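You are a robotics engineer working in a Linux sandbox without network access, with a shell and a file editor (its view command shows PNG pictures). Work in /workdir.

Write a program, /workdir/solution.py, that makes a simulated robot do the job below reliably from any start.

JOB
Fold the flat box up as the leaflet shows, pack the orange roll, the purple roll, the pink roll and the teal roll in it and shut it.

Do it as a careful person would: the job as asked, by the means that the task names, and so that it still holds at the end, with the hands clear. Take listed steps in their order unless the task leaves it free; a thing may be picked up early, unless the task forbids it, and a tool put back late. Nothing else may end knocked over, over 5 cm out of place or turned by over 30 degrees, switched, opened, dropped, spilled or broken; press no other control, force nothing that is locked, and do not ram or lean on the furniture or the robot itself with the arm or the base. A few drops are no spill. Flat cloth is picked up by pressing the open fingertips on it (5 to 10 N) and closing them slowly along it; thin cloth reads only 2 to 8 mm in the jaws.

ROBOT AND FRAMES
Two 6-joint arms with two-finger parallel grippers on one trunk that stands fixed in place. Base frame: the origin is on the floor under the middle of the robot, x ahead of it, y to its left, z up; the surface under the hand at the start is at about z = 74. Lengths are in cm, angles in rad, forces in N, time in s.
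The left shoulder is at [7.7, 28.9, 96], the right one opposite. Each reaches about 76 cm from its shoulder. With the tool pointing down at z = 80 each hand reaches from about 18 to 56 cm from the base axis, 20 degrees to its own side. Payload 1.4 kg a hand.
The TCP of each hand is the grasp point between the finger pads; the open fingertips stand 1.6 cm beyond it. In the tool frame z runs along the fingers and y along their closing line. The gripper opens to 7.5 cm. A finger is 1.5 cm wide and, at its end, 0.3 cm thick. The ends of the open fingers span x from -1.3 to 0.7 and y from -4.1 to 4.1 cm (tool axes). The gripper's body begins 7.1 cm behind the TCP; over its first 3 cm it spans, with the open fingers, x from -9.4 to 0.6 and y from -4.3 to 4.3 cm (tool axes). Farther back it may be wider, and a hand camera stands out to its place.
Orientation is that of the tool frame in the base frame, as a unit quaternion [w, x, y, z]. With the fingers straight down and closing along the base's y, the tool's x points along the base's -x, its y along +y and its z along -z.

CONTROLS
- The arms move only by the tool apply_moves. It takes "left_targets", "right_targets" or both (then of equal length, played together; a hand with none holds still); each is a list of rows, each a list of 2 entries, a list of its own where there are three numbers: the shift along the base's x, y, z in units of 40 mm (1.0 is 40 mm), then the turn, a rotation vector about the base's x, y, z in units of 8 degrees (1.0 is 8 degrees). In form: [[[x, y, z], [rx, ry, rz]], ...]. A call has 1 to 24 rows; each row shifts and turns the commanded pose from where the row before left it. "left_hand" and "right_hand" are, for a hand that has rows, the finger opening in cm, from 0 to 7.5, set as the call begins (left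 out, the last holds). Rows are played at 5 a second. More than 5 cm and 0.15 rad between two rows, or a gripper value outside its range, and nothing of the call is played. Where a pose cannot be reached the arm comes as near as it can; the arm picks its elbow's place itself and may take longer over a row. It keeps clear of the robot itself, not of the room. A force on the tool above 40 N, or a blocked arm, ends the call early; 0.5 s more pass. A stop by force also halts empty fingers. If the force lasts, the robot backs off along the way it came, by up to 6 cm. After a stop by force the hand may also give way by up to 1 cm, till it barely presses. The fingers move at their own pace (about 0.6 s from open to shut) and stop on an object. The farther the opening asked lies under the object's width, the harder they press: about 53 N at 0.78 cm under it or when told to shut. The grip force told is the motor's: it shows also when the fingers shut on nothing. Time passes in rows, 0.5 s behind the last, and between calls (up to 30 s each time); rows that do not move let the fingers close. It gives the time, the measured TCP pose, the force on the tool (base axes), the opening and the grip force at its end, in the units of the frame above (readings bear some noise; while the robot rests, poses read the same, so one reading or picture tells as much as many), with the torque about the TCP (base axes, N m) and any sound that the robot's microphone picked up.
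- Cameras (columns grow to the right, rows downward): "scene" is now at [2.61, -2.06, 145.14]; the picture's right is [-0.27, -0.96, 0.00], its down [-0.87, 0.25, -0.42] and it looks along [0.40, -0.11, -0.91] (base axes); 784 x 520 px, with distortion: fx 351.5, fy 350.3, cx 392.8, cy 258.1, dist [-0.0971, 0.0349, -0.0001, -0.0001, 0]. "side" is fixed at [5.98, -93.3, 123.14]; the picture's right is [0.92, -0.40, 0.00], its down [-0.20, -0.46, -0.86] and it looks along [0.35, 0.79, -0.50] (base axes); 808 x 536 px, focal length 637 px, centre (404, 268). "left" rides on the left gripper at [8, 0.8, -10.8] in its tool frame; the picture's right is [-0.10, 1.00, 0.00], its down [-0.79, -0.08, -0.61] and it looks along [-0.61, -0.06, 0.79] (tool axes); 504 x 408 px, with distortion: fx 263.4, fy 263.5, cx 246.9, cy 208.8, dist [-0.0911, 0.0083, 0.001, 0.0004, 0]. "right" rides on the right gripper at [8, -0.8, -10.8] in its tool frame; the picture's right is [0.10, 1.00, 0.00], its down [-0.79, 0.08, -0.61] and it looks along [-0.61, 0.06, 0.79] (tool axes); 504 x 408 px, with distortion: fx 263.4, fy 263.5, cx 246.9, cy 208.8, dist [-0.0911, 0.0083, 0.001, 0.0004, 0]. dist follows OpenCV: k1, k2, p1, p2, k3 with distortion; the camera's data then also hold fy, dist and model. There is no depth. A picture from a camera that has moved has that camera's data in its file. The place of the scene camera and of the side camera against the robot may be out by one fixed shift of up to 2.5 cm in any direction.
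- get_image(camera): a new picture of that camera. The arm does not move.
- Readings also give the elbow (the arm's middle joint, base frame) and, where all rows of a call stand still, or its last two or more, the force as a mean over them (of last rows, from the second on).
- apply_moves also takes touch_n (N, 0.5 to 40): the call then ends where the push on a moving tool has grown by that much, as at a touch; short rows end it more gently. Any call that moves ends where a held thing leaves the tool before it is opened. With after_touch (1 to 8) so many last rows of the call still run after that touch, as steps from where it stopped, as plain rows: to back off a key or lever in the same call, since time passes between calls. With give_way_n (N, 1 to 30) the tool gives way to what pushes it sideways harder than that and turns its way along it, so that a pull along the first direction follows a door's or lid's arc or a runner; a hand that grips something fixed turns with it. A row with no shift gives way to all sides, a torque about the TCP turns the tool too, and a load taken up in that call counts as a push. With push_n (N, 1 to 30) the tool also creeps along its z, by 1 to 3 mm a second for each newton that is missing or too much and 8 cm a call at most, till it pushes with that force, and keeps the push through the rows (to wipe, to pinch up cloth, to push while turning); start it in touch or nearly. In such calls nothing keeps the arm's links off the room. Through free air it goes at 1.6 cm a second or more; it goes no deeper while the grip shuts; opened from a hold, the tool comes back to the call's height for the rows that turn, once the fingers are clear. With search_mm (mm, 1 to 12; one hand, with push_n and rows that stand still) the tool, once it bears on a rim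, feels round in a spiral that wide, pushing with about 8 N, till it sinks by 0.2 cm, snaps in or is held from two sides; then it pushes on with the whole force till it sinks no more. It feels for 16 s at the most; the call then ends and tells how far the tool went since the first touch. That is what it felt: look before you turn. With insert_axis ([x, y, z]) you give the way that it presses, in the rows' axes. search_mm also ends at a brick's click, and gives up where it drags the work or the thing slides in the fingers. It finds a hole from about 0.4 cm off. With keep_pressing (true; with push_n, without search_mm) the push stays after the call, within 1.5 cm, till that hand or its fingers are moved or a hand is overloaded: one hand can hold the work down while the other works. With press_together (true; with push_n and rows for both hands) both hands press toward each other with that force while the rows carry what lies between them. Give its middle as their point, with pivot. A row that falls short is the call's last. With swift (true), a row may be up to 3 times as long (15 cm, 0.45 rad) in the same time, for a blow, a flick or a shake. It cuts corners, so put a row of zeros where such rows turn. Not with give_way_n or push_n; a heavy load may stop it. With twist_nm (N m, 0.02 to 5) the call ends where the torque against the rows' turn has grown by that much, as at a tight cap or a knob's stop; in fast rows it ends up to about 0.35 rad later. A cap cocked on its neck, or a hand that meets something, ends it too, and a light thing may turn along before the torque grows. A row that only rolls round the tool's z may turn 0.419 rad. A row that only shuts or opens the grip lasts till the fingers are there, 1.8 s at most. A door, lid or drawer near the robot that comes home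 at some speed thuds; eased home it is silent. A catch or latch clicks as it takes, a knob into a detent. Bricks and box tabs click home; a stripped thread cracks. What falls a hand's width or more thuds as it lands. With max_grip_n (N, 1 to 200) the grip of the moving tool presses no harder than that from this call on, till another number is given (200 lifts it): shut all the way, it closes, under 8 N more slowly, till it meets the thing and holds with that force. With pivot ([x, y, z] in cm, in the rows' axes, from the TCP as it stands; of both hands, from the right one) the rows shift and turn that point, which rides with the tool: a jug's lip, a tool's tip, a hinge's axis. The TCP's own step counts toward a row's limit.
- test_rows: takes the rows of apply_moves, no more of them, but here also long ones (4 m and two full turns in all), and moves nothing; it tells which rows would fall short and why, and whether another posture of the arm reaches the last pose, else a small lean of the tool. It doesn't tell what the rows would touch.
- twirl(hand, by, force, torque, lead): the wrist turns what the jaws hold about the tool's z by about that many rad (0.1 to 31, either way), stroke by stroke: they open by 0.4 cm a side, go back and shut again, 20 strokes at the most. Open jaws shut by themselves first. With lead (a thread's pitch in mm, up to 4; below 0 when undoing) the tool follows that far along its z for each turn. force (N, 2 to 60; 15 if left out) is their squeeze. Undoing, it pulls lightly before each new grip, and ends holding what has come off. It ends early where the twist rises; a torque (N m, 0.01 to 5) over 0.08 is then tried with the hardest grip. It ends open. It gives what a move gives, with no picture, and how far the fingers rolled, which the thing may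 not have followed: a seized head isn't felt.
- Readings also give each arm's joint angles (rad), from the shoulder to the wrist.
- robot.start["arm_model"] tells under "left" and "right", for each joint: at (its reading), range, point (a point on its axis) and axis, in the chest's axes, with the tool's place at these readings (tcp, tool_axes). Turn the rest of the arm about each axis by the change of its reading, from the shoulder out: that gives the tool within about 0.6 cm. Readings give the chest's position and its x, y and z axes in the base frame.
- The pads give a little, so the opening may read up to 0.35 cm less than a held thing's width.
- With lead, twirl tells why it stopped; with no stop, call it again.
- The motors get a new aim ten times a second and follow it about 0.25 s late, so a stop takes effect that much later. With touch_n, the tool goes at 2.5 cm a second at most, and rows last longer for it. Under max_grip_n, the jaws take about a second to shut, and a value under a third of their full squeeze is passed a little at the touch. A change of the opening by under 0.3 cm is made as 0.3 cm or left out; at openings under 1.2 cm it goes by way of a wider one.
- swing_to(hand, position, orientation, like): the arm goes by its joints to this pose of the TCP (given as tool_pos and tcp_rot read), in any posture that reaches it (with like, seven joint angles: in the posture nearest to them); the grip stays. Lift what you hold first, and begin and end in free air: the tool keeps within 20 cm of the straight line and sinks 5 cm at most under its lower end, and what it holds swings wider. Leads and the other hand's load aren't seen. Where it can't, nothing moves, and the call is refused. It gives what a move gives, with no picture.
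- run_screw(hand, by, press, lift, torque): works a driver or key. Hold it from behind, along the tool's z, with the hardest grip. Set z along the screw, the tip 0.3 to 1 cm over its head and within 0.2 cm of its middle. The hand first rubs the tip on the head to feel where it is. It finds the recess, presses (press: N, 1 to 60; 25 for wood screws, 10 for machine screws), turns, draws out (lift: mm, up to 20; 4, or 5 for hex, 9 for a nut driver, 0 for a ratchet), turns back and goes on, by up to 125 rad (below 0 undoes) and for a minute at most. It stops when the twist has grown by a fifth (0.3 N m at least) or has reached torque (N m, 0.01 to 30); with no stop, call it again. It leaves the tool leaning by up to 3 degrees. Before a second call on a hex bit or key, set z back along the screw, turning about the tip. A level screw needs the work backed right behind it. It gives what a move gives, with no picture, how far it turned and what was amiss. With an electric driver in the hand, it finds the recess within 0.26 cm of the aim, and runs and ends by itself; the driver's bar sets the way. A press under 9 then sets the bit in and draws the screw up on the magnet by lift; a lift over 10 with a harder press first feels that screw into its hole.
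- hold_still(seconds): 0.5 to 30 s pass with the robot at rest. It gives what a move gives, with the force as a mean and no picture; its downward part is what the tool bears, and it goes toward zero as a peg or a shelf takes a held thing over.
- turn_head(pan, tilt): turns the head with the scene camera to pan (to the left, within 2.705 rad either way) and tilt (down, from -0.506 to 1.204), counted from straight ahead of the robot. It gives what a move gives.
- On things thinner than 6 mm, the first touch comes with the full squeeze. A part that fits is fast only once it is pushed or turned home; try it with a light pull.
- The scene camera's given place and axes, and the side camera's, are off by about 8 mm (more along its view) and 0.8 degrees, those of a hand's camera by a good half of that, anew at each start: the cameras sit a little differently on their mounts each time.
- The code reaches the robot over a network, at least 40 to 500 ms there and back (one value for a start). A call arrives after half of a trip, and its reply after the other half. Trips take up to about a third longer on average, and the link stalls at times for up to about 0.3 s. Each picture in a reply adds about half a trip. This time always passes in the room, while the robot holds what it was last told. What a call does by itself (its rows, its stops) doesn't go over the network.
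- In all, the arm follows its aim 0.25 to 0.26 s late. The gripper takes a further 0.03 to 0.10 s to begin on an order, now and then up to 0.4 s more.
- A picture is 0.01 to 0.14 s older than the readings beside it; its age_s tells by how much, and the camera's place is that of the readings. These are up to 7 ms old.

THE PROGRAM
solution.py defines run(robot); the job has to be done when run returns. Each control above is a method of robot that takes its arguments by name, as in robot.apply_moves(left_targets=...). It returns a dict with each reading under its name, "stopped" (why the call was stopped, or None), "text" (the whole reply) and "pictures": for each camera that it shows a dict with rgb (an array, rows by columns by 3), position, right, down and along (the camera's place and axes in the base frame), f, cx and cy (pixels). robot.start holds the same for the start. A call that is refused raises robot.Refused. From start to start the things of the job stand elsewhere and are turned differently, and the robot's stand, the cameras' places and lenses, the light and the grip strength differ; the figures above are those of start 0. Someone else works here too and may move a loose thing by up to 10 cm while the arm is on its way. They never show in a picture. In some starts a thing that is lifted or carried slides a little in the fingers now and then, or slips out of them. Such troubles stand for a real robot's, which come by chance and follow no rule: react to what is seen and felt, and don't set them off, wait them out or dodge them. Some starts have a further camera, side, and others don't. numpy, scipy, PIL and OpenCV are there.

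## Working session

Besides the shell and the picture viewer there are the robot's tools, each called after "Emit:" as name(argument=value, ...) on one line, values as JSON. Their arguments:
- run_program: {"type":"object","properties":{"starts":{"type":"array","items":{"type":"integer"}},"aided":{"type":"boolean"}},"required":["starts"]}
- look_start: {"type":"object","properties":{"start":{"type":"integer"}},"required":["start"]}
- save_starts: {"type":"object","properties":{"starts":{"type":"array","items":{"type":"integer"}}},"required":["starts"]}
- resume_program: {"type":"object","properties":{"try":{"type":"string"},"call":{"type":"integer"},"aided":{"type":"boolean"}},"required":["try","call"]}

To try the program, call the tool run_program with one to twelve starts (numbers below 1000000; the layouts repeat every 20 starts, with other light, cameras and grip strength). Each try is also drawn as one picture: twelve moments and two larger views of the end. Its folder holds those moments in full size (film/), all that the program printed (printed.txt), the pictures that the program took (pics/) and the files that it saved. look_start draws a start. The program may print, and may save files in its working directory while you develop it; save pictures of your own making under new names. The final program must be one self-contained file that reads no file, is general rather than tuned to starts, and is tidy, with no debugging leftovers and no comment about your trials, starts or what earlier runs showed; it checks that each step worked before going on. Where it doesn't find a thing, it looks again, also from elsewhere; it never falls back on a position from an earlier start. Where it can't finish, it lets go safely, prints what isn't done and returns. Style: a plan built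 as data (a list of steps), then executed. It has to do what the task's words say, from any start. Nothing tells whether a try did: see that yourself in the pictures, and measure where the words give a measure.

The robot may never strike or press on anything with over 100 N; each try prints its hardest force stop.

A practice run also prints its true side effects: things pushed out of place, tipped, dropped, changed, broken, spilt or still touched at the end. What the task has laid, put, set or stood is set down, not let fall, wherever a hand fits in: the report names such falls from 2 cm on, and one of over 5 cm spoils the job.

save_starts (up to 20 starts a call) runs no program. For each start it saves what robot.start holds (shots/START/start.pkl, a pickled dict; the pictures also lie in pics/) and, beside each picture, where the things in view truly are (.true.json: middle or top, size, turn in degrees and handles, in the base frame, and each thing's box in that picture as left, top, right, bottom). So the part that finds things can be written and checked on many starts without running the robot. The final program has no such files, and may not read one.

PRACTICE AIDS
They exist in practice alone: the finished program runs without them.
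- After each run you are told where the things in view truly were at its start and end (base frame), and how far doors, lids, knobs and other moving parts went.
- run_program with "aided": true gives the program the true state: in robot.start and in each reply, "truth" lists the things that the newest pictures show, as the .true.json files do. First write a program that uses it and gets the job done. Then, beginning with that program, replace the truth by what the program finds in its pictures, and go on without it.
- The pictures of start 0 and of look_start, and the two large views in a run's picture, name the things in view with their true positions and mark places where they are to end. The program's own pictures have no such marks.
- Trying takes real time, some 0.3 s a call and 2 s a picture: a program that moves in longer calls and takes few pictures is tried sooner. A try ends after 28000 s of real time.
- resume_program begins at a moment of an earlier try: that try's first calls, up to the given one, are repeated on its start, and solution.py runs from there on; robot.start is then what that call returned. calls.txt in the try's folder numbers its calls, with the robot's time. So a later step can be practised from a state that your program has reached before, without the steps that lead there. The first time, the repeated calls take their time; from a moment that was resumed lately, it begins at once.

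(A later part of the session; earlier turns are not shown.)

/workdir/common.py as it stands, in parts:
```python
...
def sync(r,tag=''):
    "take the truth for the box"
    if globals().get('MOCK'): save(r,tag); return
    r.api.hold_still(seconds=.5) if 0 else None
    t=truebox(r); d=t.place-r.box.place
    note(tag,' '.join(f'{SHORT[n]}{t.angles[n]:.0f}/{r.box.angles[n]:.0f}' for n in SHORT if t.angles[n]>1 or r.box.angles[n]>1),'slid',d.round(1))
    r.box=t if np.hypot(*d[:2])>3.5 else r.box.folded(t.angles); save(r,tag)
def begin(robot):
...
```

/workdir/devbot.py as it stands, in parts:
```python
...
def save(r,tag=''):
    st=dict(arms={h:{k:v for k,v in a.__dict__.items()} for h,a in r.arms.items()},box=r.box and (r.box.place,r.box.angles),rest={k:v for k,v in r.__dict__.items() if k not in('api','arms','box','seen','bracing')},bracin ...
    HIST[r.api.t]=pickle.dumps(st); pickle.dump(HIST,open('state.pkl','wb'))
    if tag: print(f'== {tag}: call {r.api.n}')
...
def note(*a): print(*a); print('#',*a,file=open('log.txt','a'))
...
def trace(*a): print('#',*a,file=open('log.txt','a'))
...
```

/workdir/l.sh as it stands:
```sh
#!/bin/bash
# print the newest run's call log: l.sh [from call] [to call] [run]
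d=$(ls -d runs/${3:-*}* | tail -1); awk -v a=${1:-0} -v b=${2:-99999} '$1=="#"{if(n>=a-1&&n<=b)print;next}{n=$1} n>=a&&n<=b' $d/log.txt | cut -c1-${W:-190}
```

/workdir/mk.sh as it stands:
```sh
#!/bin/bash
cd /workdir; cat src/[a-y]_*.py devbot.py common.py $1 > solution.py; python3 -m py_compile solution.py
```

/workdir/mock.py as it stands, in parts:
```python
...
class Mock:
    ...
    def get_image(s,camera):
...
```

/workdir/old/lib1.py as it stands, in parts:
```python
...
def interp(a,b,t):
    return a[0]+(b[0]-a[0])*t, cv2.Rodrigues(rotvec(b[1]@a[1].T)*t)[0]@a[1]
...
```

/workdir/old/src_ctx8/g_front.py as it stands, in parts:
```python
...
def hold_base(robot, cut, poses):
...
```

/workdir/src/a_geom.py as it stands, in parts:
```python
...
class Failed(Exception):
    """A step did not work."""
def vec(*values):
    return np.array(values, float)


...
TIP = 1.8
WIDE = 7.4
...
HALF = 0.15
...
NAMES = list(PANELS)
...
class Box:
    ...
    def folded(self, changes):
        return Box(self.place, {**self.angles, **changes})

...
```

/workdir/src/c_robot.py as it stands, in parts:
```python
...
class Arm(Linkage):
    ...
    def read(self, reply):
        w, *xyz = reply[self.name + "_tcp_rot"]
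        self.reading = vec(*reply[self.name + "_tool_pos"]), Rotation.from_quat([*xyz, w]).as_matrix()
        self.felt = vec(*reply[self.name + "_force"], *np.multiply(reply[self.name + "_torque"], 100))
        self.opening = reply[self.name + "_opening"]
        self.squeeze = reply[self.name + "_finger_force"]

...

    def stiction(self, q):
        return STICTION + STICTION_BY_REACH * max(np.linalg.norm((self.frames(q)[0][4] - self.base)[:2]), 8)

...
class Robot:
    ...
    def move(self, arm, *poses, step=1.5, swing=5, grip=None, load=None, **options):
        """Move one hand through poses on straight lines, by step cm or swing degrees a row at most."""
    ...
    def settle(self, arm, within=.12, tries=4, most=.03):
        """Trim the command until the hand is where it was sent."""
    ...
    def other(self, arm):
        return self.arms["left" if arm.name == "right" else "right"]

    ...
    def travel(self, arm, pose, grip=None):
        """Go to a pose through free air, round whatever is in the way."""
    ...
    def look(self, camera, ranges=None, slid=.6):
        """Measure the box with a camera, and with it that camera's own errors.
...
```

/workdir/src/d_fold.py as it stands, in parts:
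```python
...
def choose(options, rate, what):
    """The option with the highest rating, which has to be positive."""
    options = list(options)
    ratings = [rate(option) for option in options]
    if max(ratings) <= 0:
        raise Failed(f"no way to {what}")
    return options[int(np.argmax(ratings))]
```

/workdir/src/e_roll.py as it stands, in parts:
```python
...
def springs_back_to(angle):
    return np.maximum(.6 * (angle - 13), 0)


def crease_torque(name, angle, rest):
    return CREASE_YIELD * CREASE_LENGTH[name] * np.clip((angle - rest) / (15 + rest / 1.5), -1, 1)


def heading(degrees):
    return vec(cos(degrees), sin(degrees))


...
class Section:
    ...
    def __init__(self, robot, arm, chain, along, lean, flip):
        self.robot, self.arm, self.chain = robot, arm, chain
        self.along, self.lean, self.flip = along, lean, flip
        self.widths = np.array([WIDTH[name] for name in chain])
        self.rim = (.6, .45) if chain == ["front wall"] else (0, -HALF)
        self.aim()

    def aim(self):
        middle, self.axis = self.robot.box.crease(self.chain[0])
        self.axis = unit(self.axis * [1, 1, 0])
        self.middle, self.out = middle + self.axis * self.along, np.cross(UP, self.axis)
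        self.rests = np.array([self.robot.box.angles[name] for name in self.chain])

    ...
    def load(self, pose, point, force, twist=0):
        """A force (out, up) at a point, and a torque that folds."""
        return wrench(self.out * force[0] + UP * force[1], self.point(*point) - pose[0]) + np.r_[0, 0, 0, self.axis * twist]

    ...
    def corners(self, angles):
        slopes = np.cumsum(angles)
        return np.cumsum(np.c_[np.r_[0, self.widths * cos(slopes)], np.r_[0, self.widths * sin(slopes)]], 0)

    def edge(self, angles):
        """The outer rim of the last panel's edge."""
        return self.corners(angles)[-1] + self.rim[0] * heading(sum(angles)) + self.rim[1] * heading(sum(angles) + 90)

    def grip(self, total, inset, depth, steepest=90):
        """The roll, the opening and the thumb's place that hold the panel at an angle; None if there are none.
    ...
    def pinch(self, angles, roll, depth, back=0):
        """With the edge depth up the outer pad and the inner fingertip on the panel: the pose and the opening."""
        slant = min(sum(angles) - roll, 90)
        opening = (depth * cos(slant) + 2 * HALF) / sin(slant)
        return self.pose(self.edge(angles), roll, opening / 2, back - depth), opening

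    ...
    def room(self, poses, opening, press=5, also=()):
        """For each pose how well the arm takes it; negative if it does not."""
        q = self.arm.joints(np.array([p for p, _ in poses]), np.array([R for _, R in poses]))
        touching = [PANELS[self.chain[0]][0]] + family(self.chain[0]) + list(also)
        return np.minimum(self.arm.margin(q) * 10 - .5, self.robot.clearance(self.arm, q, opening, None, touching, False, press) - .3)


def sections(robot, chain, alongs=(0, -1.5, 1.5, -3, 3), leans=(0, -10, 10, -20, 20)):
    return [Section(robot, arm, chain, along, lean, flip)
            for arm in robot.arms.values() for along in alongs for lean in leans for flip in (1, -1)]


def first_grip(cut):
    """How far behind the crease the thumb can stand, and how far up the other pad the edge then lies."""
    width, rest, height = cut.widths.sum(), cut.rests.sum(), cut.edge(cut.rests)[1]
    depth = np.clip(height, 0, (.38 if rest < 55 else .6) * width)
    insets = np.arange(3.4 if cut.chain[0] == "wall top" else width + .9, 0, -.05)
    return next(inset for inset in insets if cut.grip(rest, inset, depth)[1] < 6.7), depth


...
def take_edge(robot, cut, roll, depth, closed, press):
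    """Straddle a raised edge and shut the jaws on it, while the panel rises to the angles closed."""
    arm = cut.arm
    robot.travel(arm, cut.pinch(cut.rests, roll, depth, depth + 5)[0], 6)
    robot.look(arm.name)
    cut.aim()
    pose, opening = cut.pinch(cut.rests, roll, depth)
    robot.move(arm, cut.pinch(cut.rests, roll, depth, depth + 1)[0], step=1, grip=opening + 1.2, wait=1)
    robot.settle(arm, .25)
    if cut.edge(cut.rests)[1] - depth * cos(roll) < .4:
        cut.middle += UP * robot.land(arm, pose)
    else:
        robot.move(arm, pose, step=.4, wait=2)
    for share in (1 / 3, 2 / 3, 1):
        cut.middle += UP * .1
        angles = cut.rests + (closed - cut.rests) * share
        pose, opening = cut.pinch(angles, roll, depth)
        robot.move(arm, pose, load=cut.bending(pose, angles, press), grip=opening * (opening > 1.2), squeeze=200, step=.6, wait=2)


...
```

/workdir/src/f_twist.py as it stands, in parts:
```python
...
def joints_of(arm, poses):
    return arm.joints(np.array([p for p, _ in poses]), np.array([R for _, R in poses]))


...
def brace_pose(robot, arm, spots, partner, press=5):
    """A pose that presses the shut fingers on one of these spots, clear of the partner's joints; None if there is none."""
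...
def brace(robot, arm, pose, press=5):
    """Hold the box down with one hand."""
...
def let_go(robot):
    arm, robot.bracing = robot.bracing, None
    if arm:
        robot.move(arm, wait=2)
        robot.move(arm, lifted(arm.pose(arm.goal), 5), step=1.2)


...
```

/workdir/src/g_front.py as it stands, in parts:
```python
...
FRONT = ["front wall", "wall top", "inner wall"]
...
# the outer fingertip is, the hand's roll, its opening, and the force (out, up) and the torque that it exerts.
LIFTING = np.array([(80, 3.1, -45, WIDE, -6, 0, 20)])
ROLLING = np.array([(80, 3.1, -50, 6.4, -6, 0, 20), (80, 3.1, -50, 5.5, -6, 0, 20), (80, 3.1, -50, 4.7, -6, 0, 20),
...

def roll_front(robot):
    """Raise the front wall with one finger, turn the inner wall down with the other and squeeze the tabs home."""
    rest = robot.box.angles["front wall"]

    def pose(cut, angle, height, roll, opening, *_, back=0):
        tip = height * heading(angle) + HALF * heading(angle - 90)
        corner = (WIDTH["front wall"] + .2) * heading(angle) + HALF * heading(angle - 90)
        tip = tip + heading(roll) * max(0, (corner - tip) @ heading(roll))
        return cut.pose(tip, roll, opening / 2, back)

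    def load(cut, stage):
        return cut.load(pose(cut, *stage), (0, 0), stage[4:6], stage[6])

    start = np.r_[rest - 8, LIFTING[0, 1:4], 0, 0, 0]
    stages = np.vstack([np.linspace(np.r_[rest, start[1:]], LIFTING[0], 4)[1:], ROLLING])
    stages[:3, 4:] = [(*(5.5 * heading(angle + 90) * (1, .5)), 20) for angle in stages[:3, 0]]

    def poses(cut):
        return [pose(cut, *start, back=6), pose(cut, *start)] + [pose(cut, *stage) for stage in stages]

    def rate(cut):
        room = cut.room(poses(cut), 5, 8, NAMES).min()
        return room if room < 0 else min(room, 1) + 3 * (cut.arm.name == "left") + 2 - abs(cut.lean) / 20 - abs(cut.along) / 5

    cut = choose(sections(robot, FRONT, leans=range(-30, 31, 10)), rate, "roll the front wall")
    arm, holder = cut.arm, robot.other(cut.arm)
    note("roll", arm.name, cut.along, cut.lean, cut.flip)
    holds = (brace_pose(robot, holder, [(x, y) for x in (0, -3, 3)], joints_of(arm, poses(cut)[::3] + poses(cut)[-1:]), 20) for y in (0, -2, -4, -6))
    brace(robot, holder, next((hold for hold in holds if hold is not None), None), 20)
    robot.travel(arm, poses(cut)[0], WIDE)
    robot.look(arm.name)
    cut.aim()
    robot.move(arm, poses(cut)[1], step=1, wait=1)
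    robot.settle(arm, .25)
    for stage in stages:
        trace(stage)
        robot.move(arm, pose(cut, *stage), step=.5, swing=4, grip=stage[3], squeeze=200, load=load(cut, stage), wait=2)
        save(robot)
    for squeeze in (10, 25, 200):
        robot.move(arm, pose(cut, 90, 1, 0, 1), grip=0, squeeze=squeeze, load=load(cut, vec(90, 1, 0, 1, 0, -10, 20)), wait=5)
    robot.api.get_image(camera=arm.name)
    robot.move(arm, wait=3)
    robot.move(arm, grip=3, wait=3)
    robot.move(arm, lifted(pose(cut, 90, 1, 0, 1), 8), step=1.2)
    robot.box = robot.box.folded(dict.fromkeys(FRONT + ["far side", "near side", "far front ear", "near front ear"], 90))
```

```bash
cd /workdir && python3 - <<'EOF'
s=open('/workdir/src/e_roll.py').read()
s=s.replace('''    width, rest, height = cut.widths.sum(), cut.rests.sum(), cut.edge(cut.rests)[1]
    depth = np.clip(height, 0, (.38 if rest < 55 else .6) * width)
    insets = np.arange(3.4 if cut.chain[0] == "wall top" else width + .9, 0, -.05)
    return next(inset for inset in insets if cut.grip(rest, inset, depth)[1] < 6.7), depth
''','''    width = cut.widths.sum()
    depth = np.clip(cut.edge(cut.rests)[1], 0, .38 * width)
    return next(d for d in np.arange(width + .9, 0, -.05) if cut.grip(cut.rests.sum(), d, depth)[1] < 6.7), depth
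''')
s=s.replace('''        self.rim = (.6, .45) if chain == ["front wall"] else (0, -HALF)
''','')
s=s.replace('''self.corners(angles)[-1] + self.rim[0] * heading(sum(angles)) + self.rim[1] * heading(sum(angles) + 90)''','''self.corners(angles)[-1] + HALF * heading(sum(angles) - 90)''')
open('/workdir/src/e_roll.py','w').write(s)
s=open('/workdir/src/g_front.py').read()
s=s.replace('''def roll_front(robot):''','''def hold_base(robot, arm, poses):
    """Press the base down with the other hand, out of the way of these poses."""
    holder = robot.other(arm)
    holds = (brace_pose(robot, holder, [(x, y) for x in (0, -3, 3)], joints_of(arm, poses), 20) for y in (0, -2, -4, -6))
    brace(robot, holder, next((hold for hold in holds if hold is not None), None), 20)


def lift_front(robot):
    """Pinch the upright inner wall and raise the front wall by it, so that a finger fits under that afterwards."""
    depth = 1.8

    def raised(cut, angle):
        return np.r_[angle, cut.rests[1:] * np.interp(angle, (cut.rests[0], cut.rests[0] + 20), (1, .78))]

    def pose(cut, angles, back=0):
        return cut.pinch(angles, angles.sum() - 90, depth, back)[0]

    def rate(cut):
        angles = np.arange(35, 66, 5)
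        poses = [pose(cut, cut.rests, 7), pose(cut, cut.rests)] + [pose(cut, raised(cut, angle)) for angle in angles]
        cut.most = angles[np.minimum.accumulate(cut.room(poses, 4, 0, NAMES))[2:] > 0].max(initial=0)
        return cut.most and cut.most + 40 * (cut.arm.name == "left") - abs(cut.lean) / 4 - abs(cut.along)

    cut = choose(sections(robot, FRONT, leans=range(-30, 31, 10)), rate, "lift the front wall")
    arm, rests = cut.arm, cut.rests
    stages = [raised(cut, angle) for angle in np.linspace(rests[0], cut.most, 6)[1:]]
    note("lift", arm.name, cut.along, cut.lean, cut.flip, cut.most)
    hold_base(robot, arm, [pose(cut, rests, 7)] + [pose(cut, angles) for angles in stages[::2]])
    robot.travel(arm, pose(cut, rests, 7), 5)
    robot.look(arm.name)
    cut.aim()
    robot.move(arm, pose(cut, rests, 2.5), step=1, wait=1)
    robot.settle(arm, .3)
    robot.move(arm, pose(cut, rests), step=.6, wait=1)
    robot.move(arm, grip=0, squeeze=200, wait=4)
    for angles in stages:
        force = crease_torque(FRONT[0], angles[0], rests[0]) / 4.2 * heading(angles[0] + 90)
        robot.move(arm, pose(cut, angles), step=.4, load=cut.load(pose(cut, angles), cut.corners(angles)[1], force), wait=2)
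    rests = np.r_[max(rests[0], springs_back_to(cut.most)), rests[1:]]
    robot.move(arm, pose(cut, rests), step=.5, wait=2)
    robot.move(arm, grip=4, wait=3)
    robot.move(arm, pose(cut, rests, 5), step=1.2)
    robot.box = robot.box.folded(dict(zip(FRONT, rests)))


def roll_front(robot):''')
s=s.replace('''    arm, holder = cut.arm, robot.other(cut.arm)
''','''    arm = cut.arm
''')
s=s.replace('''    holds = (brace_pose(robot, holder, [(x, y) for x in (0, -3, 3)], joints_of(arm, poses(cut)[::3] + poses(cut)[-1:]), 20) for y in (0, -2, -4, -6))
    brace(robot, holder, next((hold for hold in holds if hold is not None), None), 20)
    robot.travel(arm, poses''','''    hold_base(robot, arm, poses(cut)[::3] + poses(cut)[-1:])
    robot.travel(arm, poses''')
s=s.replace("start = np.r_[rest - 8, LIFTING","start = np.r_[max(rest - 10, 10), LIFTING")
open('/workdir/src/g_front.py','w').write(s)
EOF
cat > e29.py <<'EOF'
RESUME="062"
def run(robot):
    r,R,L=begin(robot)
    try:
        if r.box.angles['front wall']<15:
            lift_front(r); sync(r,'lifted')
            if r.box.angles['front wall']<15: return
        roll_front(r); let_go(r); sync(r,'rolled')
    except Failed as e: print('FAILED',e)
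EOF
./mk.sh e29.py && time python3 mock.py 18 355 | tail
```

```text
lift left 0 -30 1 60
brace right [ 0.  -4.   0.3] [ 0.3  0.7 -0.7]
== lifted: call 381
roll left 0 -10 1
== rolled: call 408
real	0m4.112s
user	0m5.402s
sys	0m0.250s
```

```bash
cd /workdir && sed -i 's/angles = np.arange(35, 66, 5)/angles = np.arange(35, 51, 5)/' src/g_front.py && ./mk.sh e29.py && python3 mock.py 18 355 | tail
```

```text
lift left 0 -20 1 50
brace right [0.  0.  0.3] [ 0.3  0.7 -0.7]
== lifted: call 381
roll left 0 -10 1
== rolled: call 408
```

Emit:
resume_program(try="062_start18", call=355, aided=true)

```text
start 18: the program ran to its end; ended at 713 s after 58 calls; force stops 0; side effects: roll box is still touched; roll box inner is still touched; picture: runs/065_start18/film.png
truly, at the start (base frame, cm): flat box middle [39.5, -10.4, 74.1], turned 173.0 degrees; orange roll middle [35.6, 22.7, 75.5], turned -141.0 degrees; flat box inside top [39.4, -10.5, 74.3], turned 173.0 degrees; purple roll middle [35.4, 14.1, 75.5], turned -106.0 degrees; pink roll middle [44.2, 22.6, 75.5], turned -71.0 degrees; teal roll middle [44.0, 14.0, 75.5], turned -36.0 degrees; flat box right side middle [29.4, -9.2, 74.1], turned to 0.0 degrees (shut 90.0, open 0.0); flat box right front ear middle [30.7, 1.5, 74.1], turned to 0.0 degrees (shut 90.0, open 0.0); label roll tray middle [39.8, 18.4, 74.6], turned -91.0 degrees; flat box right back ear middle [28.2, -19.7, 74.1], turned to 0.0 degrees (shut 90.0, open 0.0); flat box front wall middle [40.7, 0.2, 74.1], turned to -0.0 degrees (shut 90.0, open 0.0); flat box wall top middle [40.9, 2.5, 74.1], turned to 0.0 degrees (shut 90.0, open 0.0); flat box back wall middle [38.2, -20.9, 74.1], turned to -0.0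 degrees (shut 90.0, open 0.0); flat box inner wall middle [41.2, 4.7, 74.1], turned to 0.0 degrees (shut 90.0, open 0.0); flat box right lid wing middle [27.9, -30.2, 74.1], turned to 0.0 degrees (shut 90.0, open 0.0); flat box left side middle [49.5, -11.5, 74.1], turned to 0.0 degrees (shut 90.0, open 0.0)
truly, at the end (base frame, cm): flat box middle [37.6, -18.9, 74.1], turned 172.0 degrees; orange roll middle [35.6, 22.7, 75.5], turned -141.0 degrees; flat box inside top [37.5, -19.1, 74.3], turned 172.0 degrees; purple roll middle [35.4, 14.1, 75.5], turned -106.0 degrees; pink roll middle [44.2, 22.6, 75.5], turned -71.0 degrees; teal roll middle [44.0, 14.0, 75.5], turned -36.0 degrees; flat box inner wall middle [38.6, -12.0, 78.8], turned to 69.9 degrees (shut 90.0, open 0.0); flat box wall top middle [38.8, -10.0, 78.4], turned to 23.2 degrees (shut 90.0, open 0.0); flat box front wall middle [38.8, -10.1, 76.1], turned to 84.1 degrees (shut 90.0, open 0.0); flat box right front ear middle [32.4, -9.7, 76.7], turned to 89.7 degrees (shut 90.0, open 0.0); flat box right side middle [29.0, -17.7, 76.0], turned to 73.8 degrees (shut 90.0, open 0.0); flat box left front ear middle [44.9, -11.5, 76.6], turned to 87.8 degrees (shut 90.0, open 0.0); flat box left side middle [46.1, -20.1, 76.1], turned to 76.9 degrees (shut 90.0, open 0.0); flat box right back ear middle [29.8, -26.6, 76.6], turned to 79.7 degrees (shut 90.0, open 0.0); flat box back wall middle [36.1, -29.4, 74.2], turned to 0.0 degrees (shut 90.0, open 0.0); flat box left back ear middle [42.7, -28.5, 76.5], turned to 79.6 degrees (shut 90.0, open 0.0)
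truly, parts that move: flat box right side turns from 90 (shut) to 0 (open) degrees: 0 at the start, 0 to 77.1 on the way, 73.8 at the end; flat box right front ear turns from 90 (shut) to 0 (open) degrees: 0 at the start, 0 to 106.2 on the way, 89.7 at the end; flat box right back ear turns from 90 (shut) to 0 (open) degrees: 0 at the start, 0 to 79.7 on the way, 79.7 at the end; flat box front wall turns from 90 (shut) to 0 (open) degrees: -0 at the start, -0 to 94.5 on the way, 84.1 at the end; flat box wall top turns from 90 (shut) to 0 (open) degrees: 0 at the start, 0 to 27.2 on the way, 23.2 at the end; flat box back wall turns from 90 (shut) to 0 (open) degrees: -0 at the start, -0 to -0 on the way, 0 at the end; flat box inner wall turns from 90 (shut) to 0 (open) degrees: 0 at the start, 0 to 76.2 on the way, 69.9 at the end; flat box right lid wing turns from 90 (shut) to 0 (open) degrees: 0 at the start, 0 to 0 on the way, 0 at the end
lift left 0 -20 1 50
brace right [0.  0.  0.3] [ 0.3  0.7 -0.7]
KEY 372 taken 
lifted fs78/78 ns71/71 ffe80/79 nfe78/78 fbe80/80 nbe80/80 fw18/22 wt17/17 iw63/58 bw0/1 slid [-0.4 -1.3 -1.4]
== lifted: call 385
roll left 0 -10 1
KEY 413 left hand out of reach, approached as far as the arm can row 1 (row 1: the arm can't take that pose from this posture; short by 0.0 cm and 0.087 rad)
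FAILED left hand out of reach, approached as far as the arm can: row 1 (row 1: the arm can't take that pose from this posture; short by 0.0 cm and 0.087 rad)
```

```bash
cd /workdir && ./l.sh 356 415
```

```text
356 travel:727 R24 e-0.5,0.1,1.0 r-1,1,0 F0,1,1 T-3,11,-3 o0.0g46 | fs78 ns71 ffe80 nfe78 fbe80 nbe80 wt17 iw58 B37.6,-18.9,-8.0
357 travel:727 R3 e-0.3,0.1,-0.2 r0,0,0 F1,0,2 T-2,4,-4 o0.0g45 | 
358 land:653 R10 e-0.3,0.1,-0.2 r0,0,0 F1,0,2 T-6,6,-3 o0.0g46 | 
359 land:659 R2 e-0.3,0.1,-0.1 r0,0,0 F-1,1,2 T-5,10,-3 o0.0g45 | 
360 land:659 R2 e-0.3,0.1,-0.1 r0,0,0 F-2,0,2 T-6,5,-4 o0.0g45 | 
361 land:659 R2 e-0.3,0.1,0.0 r0,0,0 F-2,0,1 T-5,9,-3 o0.0g46 | 
362 land:659 R2 e-0.3,0.2,0.2 r0,0,0 F-2,1,2 T-8,5,-2 o0.0g45 | 
363 land:659 R2 e-0.1,0.4,0.4 r1,0,0 F-2,0,4 T-1,10,-3 o0.0g45 | 
364 land:659 R2 e0.1,0.6,0.6 r2,-1,1 F-2,1,4 T0,7,0 o0.0g45 | 
365 land:659 R2 e0.2,0.6,0.8 r2,-1,1 F-2,0,5 T-1,6,-2 o0.0g45 | 
366 land:659 R2 e0.3,0.7,1.0 r2,-1,1 F-3,-1,5 T-2,8,1 o0.0g45 | 
367 brace:1129 R3 e0.1,0.3,0.0 r0,-1,0 F3,1,4 T10,3,3 o0.0g45 | 
368 brace:1129 R3 e0.1,0.3,0.1 r1,-1,0 F3,3,9 T15,-6,0 o0.0g45 | 
369 brace:1129 R3 e0.0,0.3,0.2 r1,-1,0 F3,3,15 T29,-5,-2 o0.0g45 d8/0.31/0.25 | 
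370 brace:1129 R3 e0.0,0.4,0.3 r1,-1,0 F3,3,18 T32,-3,-4 o0.0g45 d9/0.36/0.28 | 
371 travel:727 L23 e0.2,0.2,-0.2 r1,0,0 F-2,3,0 T4,3,-2 o5.0g0 | 
373 lift_front:1251 L6 e0.5,0.2,0.0 r0,-1,0 F0,0,1 T3,0,-8 o5.0g0 | 
374 settle:649 L2 e0.4,0.0,0.1 r0,-1,0 F2,0,0 T1,-1,-1 o5.0g0 | 
375 settle:649 L2 e0.2,0.1,-0.1 r0,-1,0 F3,-1,-1 T-1,0,-2 o5.0g0 | 
376 lift_front:1253 L6 e-0.2,0.4,-0.4 r1,0,-1 F-1,0,1 T4,1,-3 o5.0g0 | 
377 lift_front:1254 L5 e-0.1,-0.3,-0.3 r-1,0,0 F-1,1,4 T-6,7,17 o0.2g59 | wt14 iw60
378 lift_front:1257 L5 e-0.2,-0.2,-0.2 r0,0,0 F-3,1,-4 T0,-15,28 o0.2g59 | fw8 iw54
379 lift_front:1257 L5 e-0.5,0.0,-0.4 r0,1,0 F-4,4,-5 T0,-2,20 o0.2g59 | fw18 iw46
380 lift_front:1257 L5 e-0.6,-0.1,0.1 r-1,1,0 F-5,6,-3 T5,18,20 o0.2g59 | fw34 wt15 iw38
381 lift_front:1257 L6 e-0.4,-0.1,0.1 r-1,1,0 F-5,8,-2 T5,5,20 o0.2g59 | fw44
382 lift_front:1257 L6 e-0.4,-0.1,0.2 r0,1,0 F-5,9,-2 T6,13,28 o0.2g58 | fw54
383 lift_front:1259 L8 e0.3,-0.3,-0.2 r-1,-1,0 F4,-4,0 T6,11,27 o0.2g59 | fw17 wt17 iw63
384 lift_front:1260 L4 e0.2,-0.1,-0.3 r0,0,-1 F4,-3,-1 T5,4,3 o4.0g0 | 
385 lift_front:1261 L5 e0.2,-0.1,-0.6 r0,0,-1 F0,-1,-3 T-2,-2,-5 o4.0g0 | 
# lifted fs78/78 ns71/71 ffe80/79 nfe78/78 fbe80/80 nbe80/80 fw18/22 wt17/17 iw63/58 bw0/1 slid [-0.4 -1.3 -1.4]
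# roll left 0 -10 1
386 travel:727 L20 e0.2,0.1,-0.3 r0,0,0 F0,0,2 T8,4,4 o7.4g0 | 
388 roll_front:1296 L8 e0.2,0.2,0.0 r0,0,0 F-3,3,2 T6,7,-3 o7.4g0 | 
389 settle:649 L2 e0.5,-0.1,0.1 r0,-1,0 F3,-1,0 T1,4,-5 o7.4g0 | 
390 settle:649 L2 e0.4,-0.1,0.0 r0,-1,0 F3,0,-1 T8,1,-2 o7.4g0 | 
391 settle:649 L2 e0.4,-0.1,0.0 r0,-1,0 F4,-1,-1 T2,-8,-3 o7.4g0 | 
392 settle:649 L2 e0.2,0.0,0.0 r0,-1,0 F4,-1,-1 T6,-10,0 o7.4g0 | 
# [ 38.47   3.1  -45.     7.4   -3.42   2.15  20.  ]
393 roll_front:1300 L6 e0.0,-0.6,0.1 r-1,-1,0 F0,2,-4 T2,-8,4 o7.4g1 | fw40
# [ 59.23   3.1  -45.     7.4   -4.73   1.41  20.  ]
394 roll_front:1300 L5 e-0.1,-0.2,-0.3 r0,-1,-1 F1,4,-4 T5,-7,-5 o7.4g2 | fw52
# [ 80.     3.1  -45.     7.4   -5.42   0.48  20.  ]
395 roll_front:1300 L5 e-0.3,-0.2,-0.3 r0,-1,-1 F-2,6,-1 T10,-9,-10 o7.4g2 | fs76 ns70 ffe84 nfe82 fw73
# [ 80.    3.1 -50.    6.4  -6.    0.   20. ]
396 roll_front:1300 L4 e-0.2,-0.7,0.0 r0,-1,-1 F1,3,1 T19,-5,3 o6.5g2 | ffe87 nfe86 fw82
# [ 80.    3.1 -50.    5.5  -6.    0.   20. ]
397 roll_front:1300 L3 e-0.4,-0.9,0.3 r-1,-1,-1 F1,2,1 T16,0,5 o5.5g2 | ffe89 nfe94 fw87 wt16 iw62
# [ 80.    3.1 -50.    4.7  -6.    0.   20. ]
398 roll_front:1300 L3 e-0.6,-1.1,0.7 r-2,-1,-2 F1,3,2 T17,2,1 o4.7g1 | ffe93 nfe100 fw91 wt15
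# [ 80.    3.1 -50.    4.   -6.    0.   20. ]
399 roll_front:1300 L3 e-0.7,-1.3,0.9 r-2,-1,-2 F1,3,3 T21,2,7 o4.0g1 | ffe100 nfe102 fw93 iw60
# [ 80.    3.1 -48.    3.4  -5.5  -1.   20. ]
400 roll_front:1300 L3 e-0.5,-1.3,1.1 r-3,-1,-2 F-2,4,1 T-1,-1,-2 o3.4g0 | 
# [ 80.    3.1 -32.    3.1  -4.5  -3.   20. ]
401 roll_front:1300 L6 e-0.7,-1.3,0.7 r-3,0,-2 F-3,4,6 T3,3,4 o3.1g0 | ns71 ffe95 nfe99 fw92
# [ 80.    3.1 -16.    3.   -3.5  -5.   20. ]
402 roll_front:1300 L6 e-0.8,-1.3,0.6 r-3,1,-2 F-4,5,8 T-8,4,-4 o3.1g0 | fs75 ns72 ffe108 nfe104 fw94 iw64
# [80.  3.  0.  3. -3. -7. 20.]
403 roll_front:1300 L6 e-0.8,-1.3,1.2 r-3,2,-2 F-4,6,11 T-19,5,-9 o3.1g0 | ns73 ffe107 nfe105 iw72
# [80.   2.4  0.   3.  -2.5 -7.  20. ]
404 roll_front:1300 L4 e-0.3,-1.8,2.2 r-5,0,-2 F1,2,17 T-16,16,-11 o3.1g0 d7/0.13/0.10 | ns74 iw74
# [82.   1.9  0.   2.6 -2.  -8.  20. ]
405 roll_front:1300 L3 e-0.2,-2.1,2.9 r-5,0,-2 F2,0,20 T8,21,-2 o2.8g10 d8/0.16/0.11 | iw76
# [85.   1.5  0.   2.  -1.  -8.  20. ]
406 roll_front:1300 L3 e-0.4,-1.4,3.0 r-4,0,-1 F-3,4,20 T2,12,-3 o2.1g9 d9/0.18/0.13 | 
# [88.   1.2  0.   1.4  0.  -8.  20. ]
407 roll_front:1300 L3 e0.1,-1.6,3.6 r-4,-1,-1 F2,-2,21 T8,15,-1 o1.6g10 d9/0.20/0.13 | ns76 wt17 iw75
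408 roll_front:1303 L6 e0.0,-1.6,3.8 r-4,0,-1 F0,-2,24 T8,17,1 o1.6g10 d10/0.22/0.14 | fs76 nfe106
409 roll_front:1303 L6 e0.0,-1.4,3.7 r-4,0,-1 F0,1,25 T-3,14,4 o1.4g20 d10/0.22/0.14 | ns77 wt18 iw76
410 roll_front:1303 L6 e0.0,-1.0,3.9 r-3,0,-1 F-2,1,25 T9,16,-2 o0.0g6 d10/0.22/0.15 | fs77 ffe99 fw92 wt27 iw67
412 roll_front:1305 L4 e-0.5,-0.5,3.3 r-2,1,-1 F-5,4,14 T-1,7,-1 o0.0g6 | 
413 roll_front:1306 L4 e-0.3,-0.8,3.6 r-3,0,-1 F0,1,2 T-5,0,-1 o3.0g0 | ns74 ffe88 nfe90 fw84 wt23 iw70
```

View /workdir/runs/065_start18/film.png

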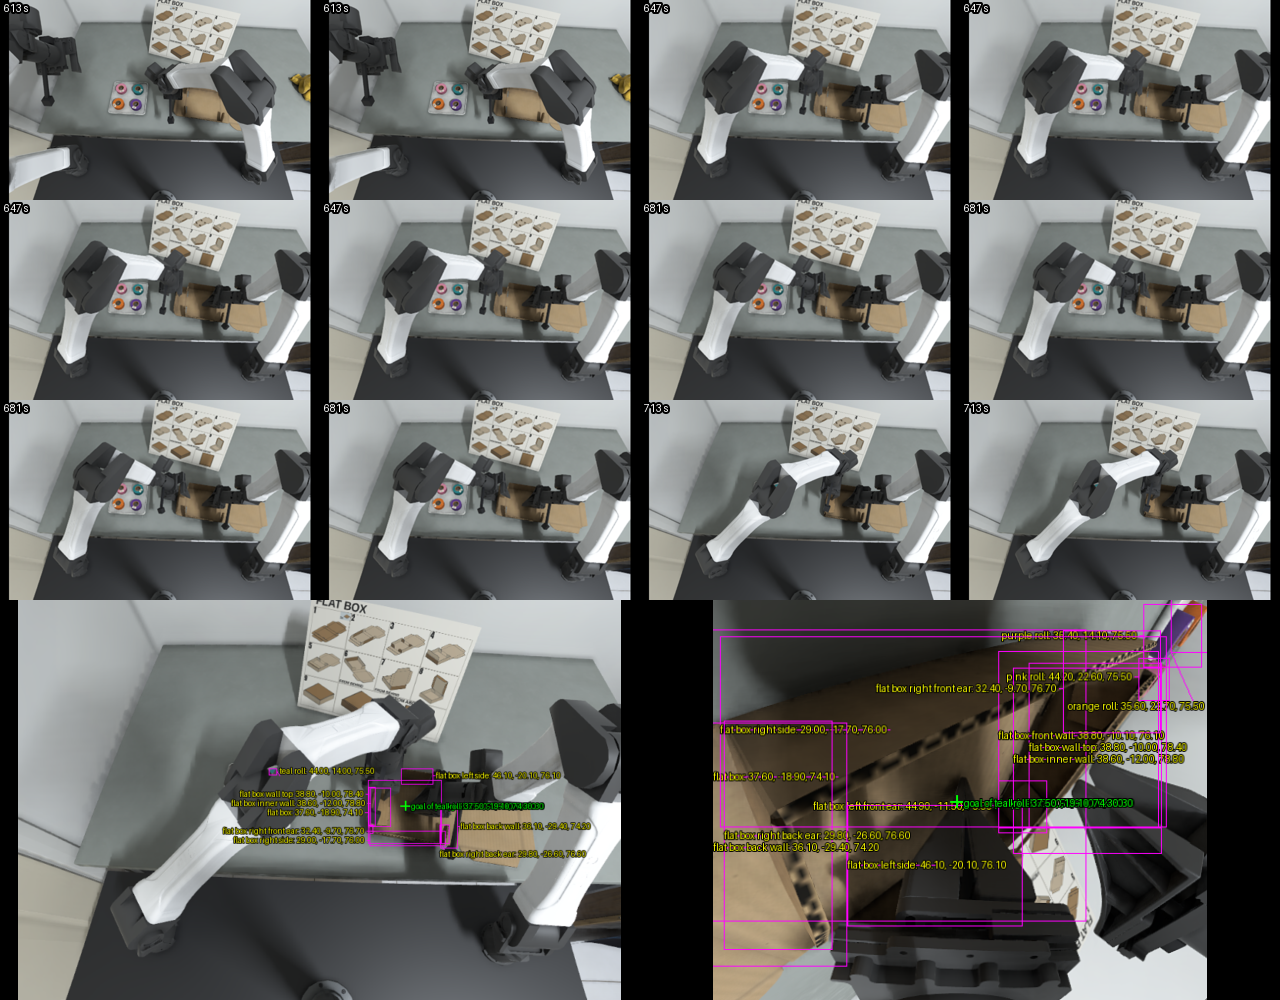

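```bash
cd /workdir && python3 - <<'EOF'
s=open('/workdir/src/g_front.py').read()
a=s.index('LIFTING = '); b=s.index('def hold_base')
s=s[:a]+'''LIFTING = np.array([(82, 3.1, -45, WIDE, -4.5, 0, 20)])
ROLLING = np.array([(82, 3.1, -50, 6.4, -4, 0, 16), (82, 3.1, -50, 5.5, -4, 0, 16), (82, 3.1, -50, 4.7, -4, 0, 16),
                    (82, 3.1, -50, 4.0, -4, 0, 16), (82, 3.1, -46, 3.4, -4, -1, 16), (82, 3.1, -34, 3.1, -3.5, -3, 16),
                    (82, 3.1, -22, 3.1, -3, -4, 16), (82, 3.1, -10, 3.1, -2.5, -5, 16), (82, 3.0, 0, 3.1, -2, -6, 16),
                    (84, 2.4, 0, 3.1, -1.5, -7, 16), (86, 1.9, 0, 2.6, -1, -8, 16), (88, 1.5, 0, 2.0, -1, -8, 16),
                    (90, 1.2, 0, 1.4, 0, -8, 16)])


'''+s[b:]
s=s.replace('''    for stage in stages:
        trace(stage)
        robot.move(arm, pose(cut, *stage), step=.5, swing=4, grip=stage[3], squeeze=200, load=load(cut, stage), wait=2)
        save(robot)
    for squeeze in (10, 25, 200):
        robot.move(arm, pose(cut, 90, 1, 0, 1), grip=0, squeeze=squeeze, load=load(cut, vec(90, 1, 0, 1, 0, -10, 20)), wait=5)
''','''    more = np.zeros(7)
    for stage in stages:
        trace(stage, more[4])
        for _ in range(3):
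            robot.move(arm, pose(cut, *stage), step=.5, swing=4, grip=stage[3], squeeze=200, load=load(cut, stage + more), wait=2)
            error = arm.tip_error() @ cut.out
            more[[4, 6]] += np.clip(error, -1, 1) * vec(-1.3, 4.5)
            if abs(error) < .3:
                break
        save(robot)
        if arm.tip_error()[2] > 1.5:
            robot.api.get_image(camera=arm.name)
            raise Failed("the inner wall is stuck")
    for squeeze in (10, 25, 200):
        robot.move(arm, pose(cut, 90, 1, 0, 1), grip=0, squeeze=squeeze, load=load(cut, vec(90, 1, 0, 1, 0, -10, 16) + more), wait=5)
        save(robot)
''')
open('/workdir/src/g_front.py','w').write(s)
s=open('/workdir/src/c_robot.py').read()
s=s.replace('''    def stiction(self, q):''','''    def tip_error(self):
        """How far the fingertips are from where they were sent."""
        (p, R), (goal, axes) = self.now, self.pose(self.goal)
        return p - goal + TIP * (R - axes)[:, 2]

    def stiction(self, q):''')
open('/workdir/src/c_robot.py','w').write(s)
EOF
sed -i 's/RESUME="062"/RESUME="065"/' e29.py; ./mk.sh e29.py && python3 mock.py 18 385 | tail
```

```text
roll left 0 -10 1
== rolled: call 413
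```

Emit:
resume_program(try="065_start18", call=385, aided=true)

```text
start 18: the program ran to its end; ended at 717 s after 34 calls; force stops 0; side effects: roll box is still touched; roll box inner is still touched; picture: runs/066_start18/film.png
truly, at the start (base frame, cm): flat box middle [39.5, -10.4, 74.1], turned 173.0 degrees; orange roll middle [35.6, 22.7, 75.5], turned -141.0 degrees; flat box inside top [39.4, -10.5, 74.3], turned 173.0 degrees; purple roll middle [35.4, 14.1, 75.5], turned -106.0 degrees; pink roll middle [44.2, 22.6, 75.5], turned -71.0 degrees; teal roll middle [44.0, 14.0, 75.5], turned -36.0 degrees; flat box right side middle [29.4, -9.2, 74.1], turned to 0.0 degrees (shut 90.0, open 0.0); flat box right front ear middle [30.7, 1.5, 74.1], turned to 0.0 degrees (shut 90.0, open 0.0); label roll tray middle [39.8, 18.4, 74.6], turned -91.0 degrees; flat box right back ear middle [28.2, -19.7, 74.1], turned to 0.0 degrees (shut 90.0, open 0.0); flat box front wall middle [40.7, 0.2, 74.1], turned to -0.0 degrees (shut 90.0, open 0.0); flat box wall top middle [40.9, 2.5, 74.1], turned to 0.0 degrees (shut 90.0, open 0.0); flat box back wall middle [38.2, -20.9, 74.1], turned to -0.0 degrees (shut 90.0, open 0.0); flat box inner wall middle [41.2, 4.7, 74.1], turned to 0.0 degrees (shut 90.0, open 0.0); flat box right lid wing middle [27.9, -30.2, 74.1], turned to 0.0 degrees (shut 90.0, open 0.0); flat box left side middle [49.5, -11.5, 74.1], turned to 0.0 degrees (shut 90.0, open 0.0)
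truly, at the end (base frame, cm): flat box middle [37.6, -18.9, 74.1], turned 172.0 degrees; orange roll middle [35.6, 22.7, 75.5], turned -141.0 degrees; flat box inside top [37.5, -19.0, 74.3], turned 172.0 degrees; purple roll middle [35.4, 14.1, 75.5], turned -106.0 degrees; pink roll middle [44.2, 22.6, 75.5], turned -71.0 degrees; teal roll middle [44.0, 14.0, 75.5], turned -36.0 degrees; flat box wall top middle [38.8, -10.5, 78.4], turned to 18.3 degrees (shut 90.0, open 0.0); flat box inner wall middle [38.5, -12.5, 78.4], turned to 78.8 degrees (shut 90.0, open 0.0); flat box front wall middle [38.8, -10.3, 76.1], turned to 91.2 degrees (shut 90.0, open 0.0); flat box right front ear middle [32.3, -10.6, 76.5], turned to 112.6 degrees (shut 90.0, open 0.0); flat box right side middle [29.1, -17.6, 76.1], turned to 77.4 degrees (shut 90.0, open 0.0); flat box left front ear middle [44.9, -11.7, 76.6], turned to 93.8 degrees (shut 90.0, open 0.0); flat box left side middle [46.1, -20.1, 76.1], turned to 75.5 degrees (shut 90.0, open 0.0); flat box right back ear middle [29.9, -26.6, 76.5], turned to 79.7 degrees (shut 90.0, open 0.0); flat box back wall middle [36.0, -29.4, 74.2], turned to 0.0 degrees (shut 90.0, open 0.0); flat box left back ear middle [42.8, -28.4, 76.6], turned to 79.6 degrees (shut 90.0, open 0.0)
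truly, parts that move: flat box right side turns from 90 (shut) to 0 (open) degrees: 0 at the start, 0 to 77.4 on the way, 77.4 at the end; flat box right front ear turns from 90 (shut) to 0 (open) degrees: 0 at the start, 0 to 112.6 on the way, 112.6 at the end; flat box right back ear turns from 90 (shut) to 0 (open) degrees: 0 at the start, 0 to 79.7 on the way, 79.7 at the end; flat box front wall turns from 90 (shut) to 0 (open) degrees: -0 at the start, -0 to 91.2 on the way, 91.2 at the end; flat box wall top turns from 90 (shut) to 0 (open) degrees: 0 at the start, 0 to 19.2 on the way, 18.3 at the end; flat box back wall turns from 90 (shut) to 0 (open) degrees: -0 at the start, -0 to -0 on the way, 0 at the end; flat box inner wall turns from 90 (shut) to 0 (open) degrees: 0 at the start, 0 to 78.8 on the way, 78.8 at the end; flat box right lid wing turns from 90 (shut) to 0 (open) degrees: 0 at the start, 0 to 0 on the way, 0 at the end
roll left 0 -10 1
KEY 387 taken 
FAILED the inner wall is stuck
```

```bash
cd /workdir && ./l.sh 392 450
```

```text
# [ 39.13   3.1  -45.     7.4   -3.47   2.13  20.  ] 0.0
392 roll_front:1308 L6 e0.3,-0.7,0.2 r-1,-1,-1 F2,1,-5 T3,3,-4 o7.4g1 | fw43
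393 roll_front:1308 L3 e0.3,-0.7,0.3 r-1,-1,-1 F1,2,-4 T-7,-3,-2 o7.4g1 | 
394 roll_front:1308 L3 e0.3,-0.7,0.3 r-1,-1,-1 F1,1,-5 T-6,1,-1 o7.4g1 | fw44
# [ 60.57   3.1  -45.     7.4   -4.79   1.35  20.  ] 2.6862663434517637
395 roll_front:1308 L5 e0.3,0.1,-0.5 r0,-1,0 F1,2,-4 T-8,-5,-3 o7.4g1 | fw46
# [ 82.     3.1  -45.     7.4   -5.45   0.38  20.  ] 2.617991809647427
396 roll_front:1308 L5 e0.0,0.9,-1.1 r2,0,0 F-3,7,0 T12,-6,-5 o7.4g2 | fw52
397 roll_front:1308 L3 e0.1,0.8,-1.0 r2,0,1 F-2,8,2 T22,-5,-7 o7.4g2 | fw54
398 roll_front:1308 L3 e0.2,0.6,-0.8 r1,0,1 F-1,9,2 T27,-6,-1 o7.4g2 | fw60
# [ 82.    3.1 -50.    6.4  -4.    0.   16. ] -0.2761553600992066
399 roll_front:1308 L4 e0.2,-0.3,-0.2 r0,-1,0 F1,3,1 T25,-5,-1 o6.4g1 | fs76 ns70 ffe86 nfe84 fw78
400 roll_front:1308 L3 e0.2,-0.3,-0.2 r0,-1,0 F1,2,1 T20,-2,2 o6.4g1 | 
401 roll_front:1308 L3 e0.2,-0.3,-0.3 r0,-2,0 F2,2,1 T16,-3,5 o6.4g1 | 
# [ 82.    3.1 -50.    5.5  -4.    0.   16. ] 0.9866325523552477
402 roll_front:1308 L3 e0.2,-0.4,-0.1 r0,-2,-1 F2,2,2 T15,2,8 o5.5g1 | ffe87 nfe86 fw81
403 roll_front:1308 L3 e0.1,-0.3,-0.1 r0,-1,-1 F0,2,2 T16,0,8 o5.5g1 | fw80
404 roll_front:1308 L3 e0.1,-0.3,-0.1 r0,-1,-1 F1,2,2 T15,1,0 o5.4g0 | 
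# [ 82.    3.1 -50.    4.7  -4.    0.   16. ] 2.2630885288073994
405 roll_front:1308 L3 e0.0,-0.2,0.0 r0,-1,-1 F0,1,2 T10,5,7 o4.7g1 | ffe86 nfe84 fw78
# [ 82.    3.1 -50.    4.   -4.    0.   16. ] 2.513074597132783
406 roll_front:1308 L3 e0.0,-0.1,0.1 r0,-1,-1 F0,1,2 T13,5,8 o4.0g0 | 
# [ 82.    3.1 -46.    3.4  -4.   -1.   16. ] 2.699037146841075
407 roll_front:1308 L3 e-0.1,0.0,-0.1 r0,0,0 F-1,2,-2 T-6,1,-4 o3.4g0 | ffe84 nfe82 fw73 wt18 iw68
# [ 82.    3.1 -34.    3.1  -3.5  -3.   16. ] 2.6531056751892383
408 roll_front:1308 L5 e-0.1,-0.2,0.0 r-1,0,-1 F-2,3,5 T-14,6,-2 o3.1g1 | ffe86 nfe93 fw80 wt19 iw70
# [ 82.    3.1 -22.    3.1  -3.   -4.   16. ] 2.947772040668227
409 roll_front:1308 L5 e-0.1,-0.5,0.2 r-1,0,-1 F-2,4,5 T-17,2,-3 o3.1g1 | ns71 ffe90 nfe106 fw88 iw69
410 roll_front:1308 L3 e-0.1,-0.5,0.2 r-1,0,-1 F-3,2,6 T-22,4,2 o3.1g2 | ffe89 nfe105 fw88 iw70
411 roll_front:1308 L3 e0.0,-0.3,0.2 r-1,0,-1 F-2,2,7 T-21,7,3 o3.1g1 | nfe104 iw71
# [ 82.    3.1 -10.    3.1  -2.5  -5.   16. ] 4.698770005309148
412 roll_front:1308 L5 e-0.2,-0.4,0.6 r-2,1,-1 F-3,2,8 T-18,5,-10 o3.1g1 | ns73 ffe92 nfe110 fw90 iw72
413 roll_front:1308 L3 e0.1,-0.5,0.8 r-2,0,-1 F-1,-1,9 T-23,7,-6 o3.1g2 d6/0.20/0.09 | iw73
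414 roll_front:1308 L3 e-0.1,0.0,0.6 r-1,1,-1 F-3,1,9 T-22,8,-7 o3.1g2 d6/0.21/0.10 | ffe90 nfe107 fw88 iw75
# [82.   3.   0.   3.1 -2.  -6.  16. ] 5.837498989699558
415 roll_front:1308 L5 e0.1,-0.3,1.3 r-2,0,-1 F-2,1,11 T-24,8,-7 o3.1g2 d7/0.23/0.10 | ns75 ffe91 nfe109 fw89 wt18 iw76
# [84.   2.4  0.   3.1 -1.5 -7.  16. ] 6.187306806382328
416 roll_front:1308 L4 e0.2,-0.4,2.0 r-2,0,-1 F-2,-1,14 T-21,9,-7 o3.1g1 d8/0.24/0.10 | ffe92 nfe110
417 roll_front:1308 L3 e0.3,-0.6,2.1 r-2,0,-1 F0,-3,15 T-24,14,-6 o3.1g3 d8/0.25/0.11 | ns76 ffe93 nfe112 fw91 iw78
418 roll_front:1308 L3 e0.0,-0.4,1.8 r-2,0,-1 F-4,-1,14 T-28,14,-3 o3.1g2 d9/0.27/0.12 | ns77 nfe112 iw79
```

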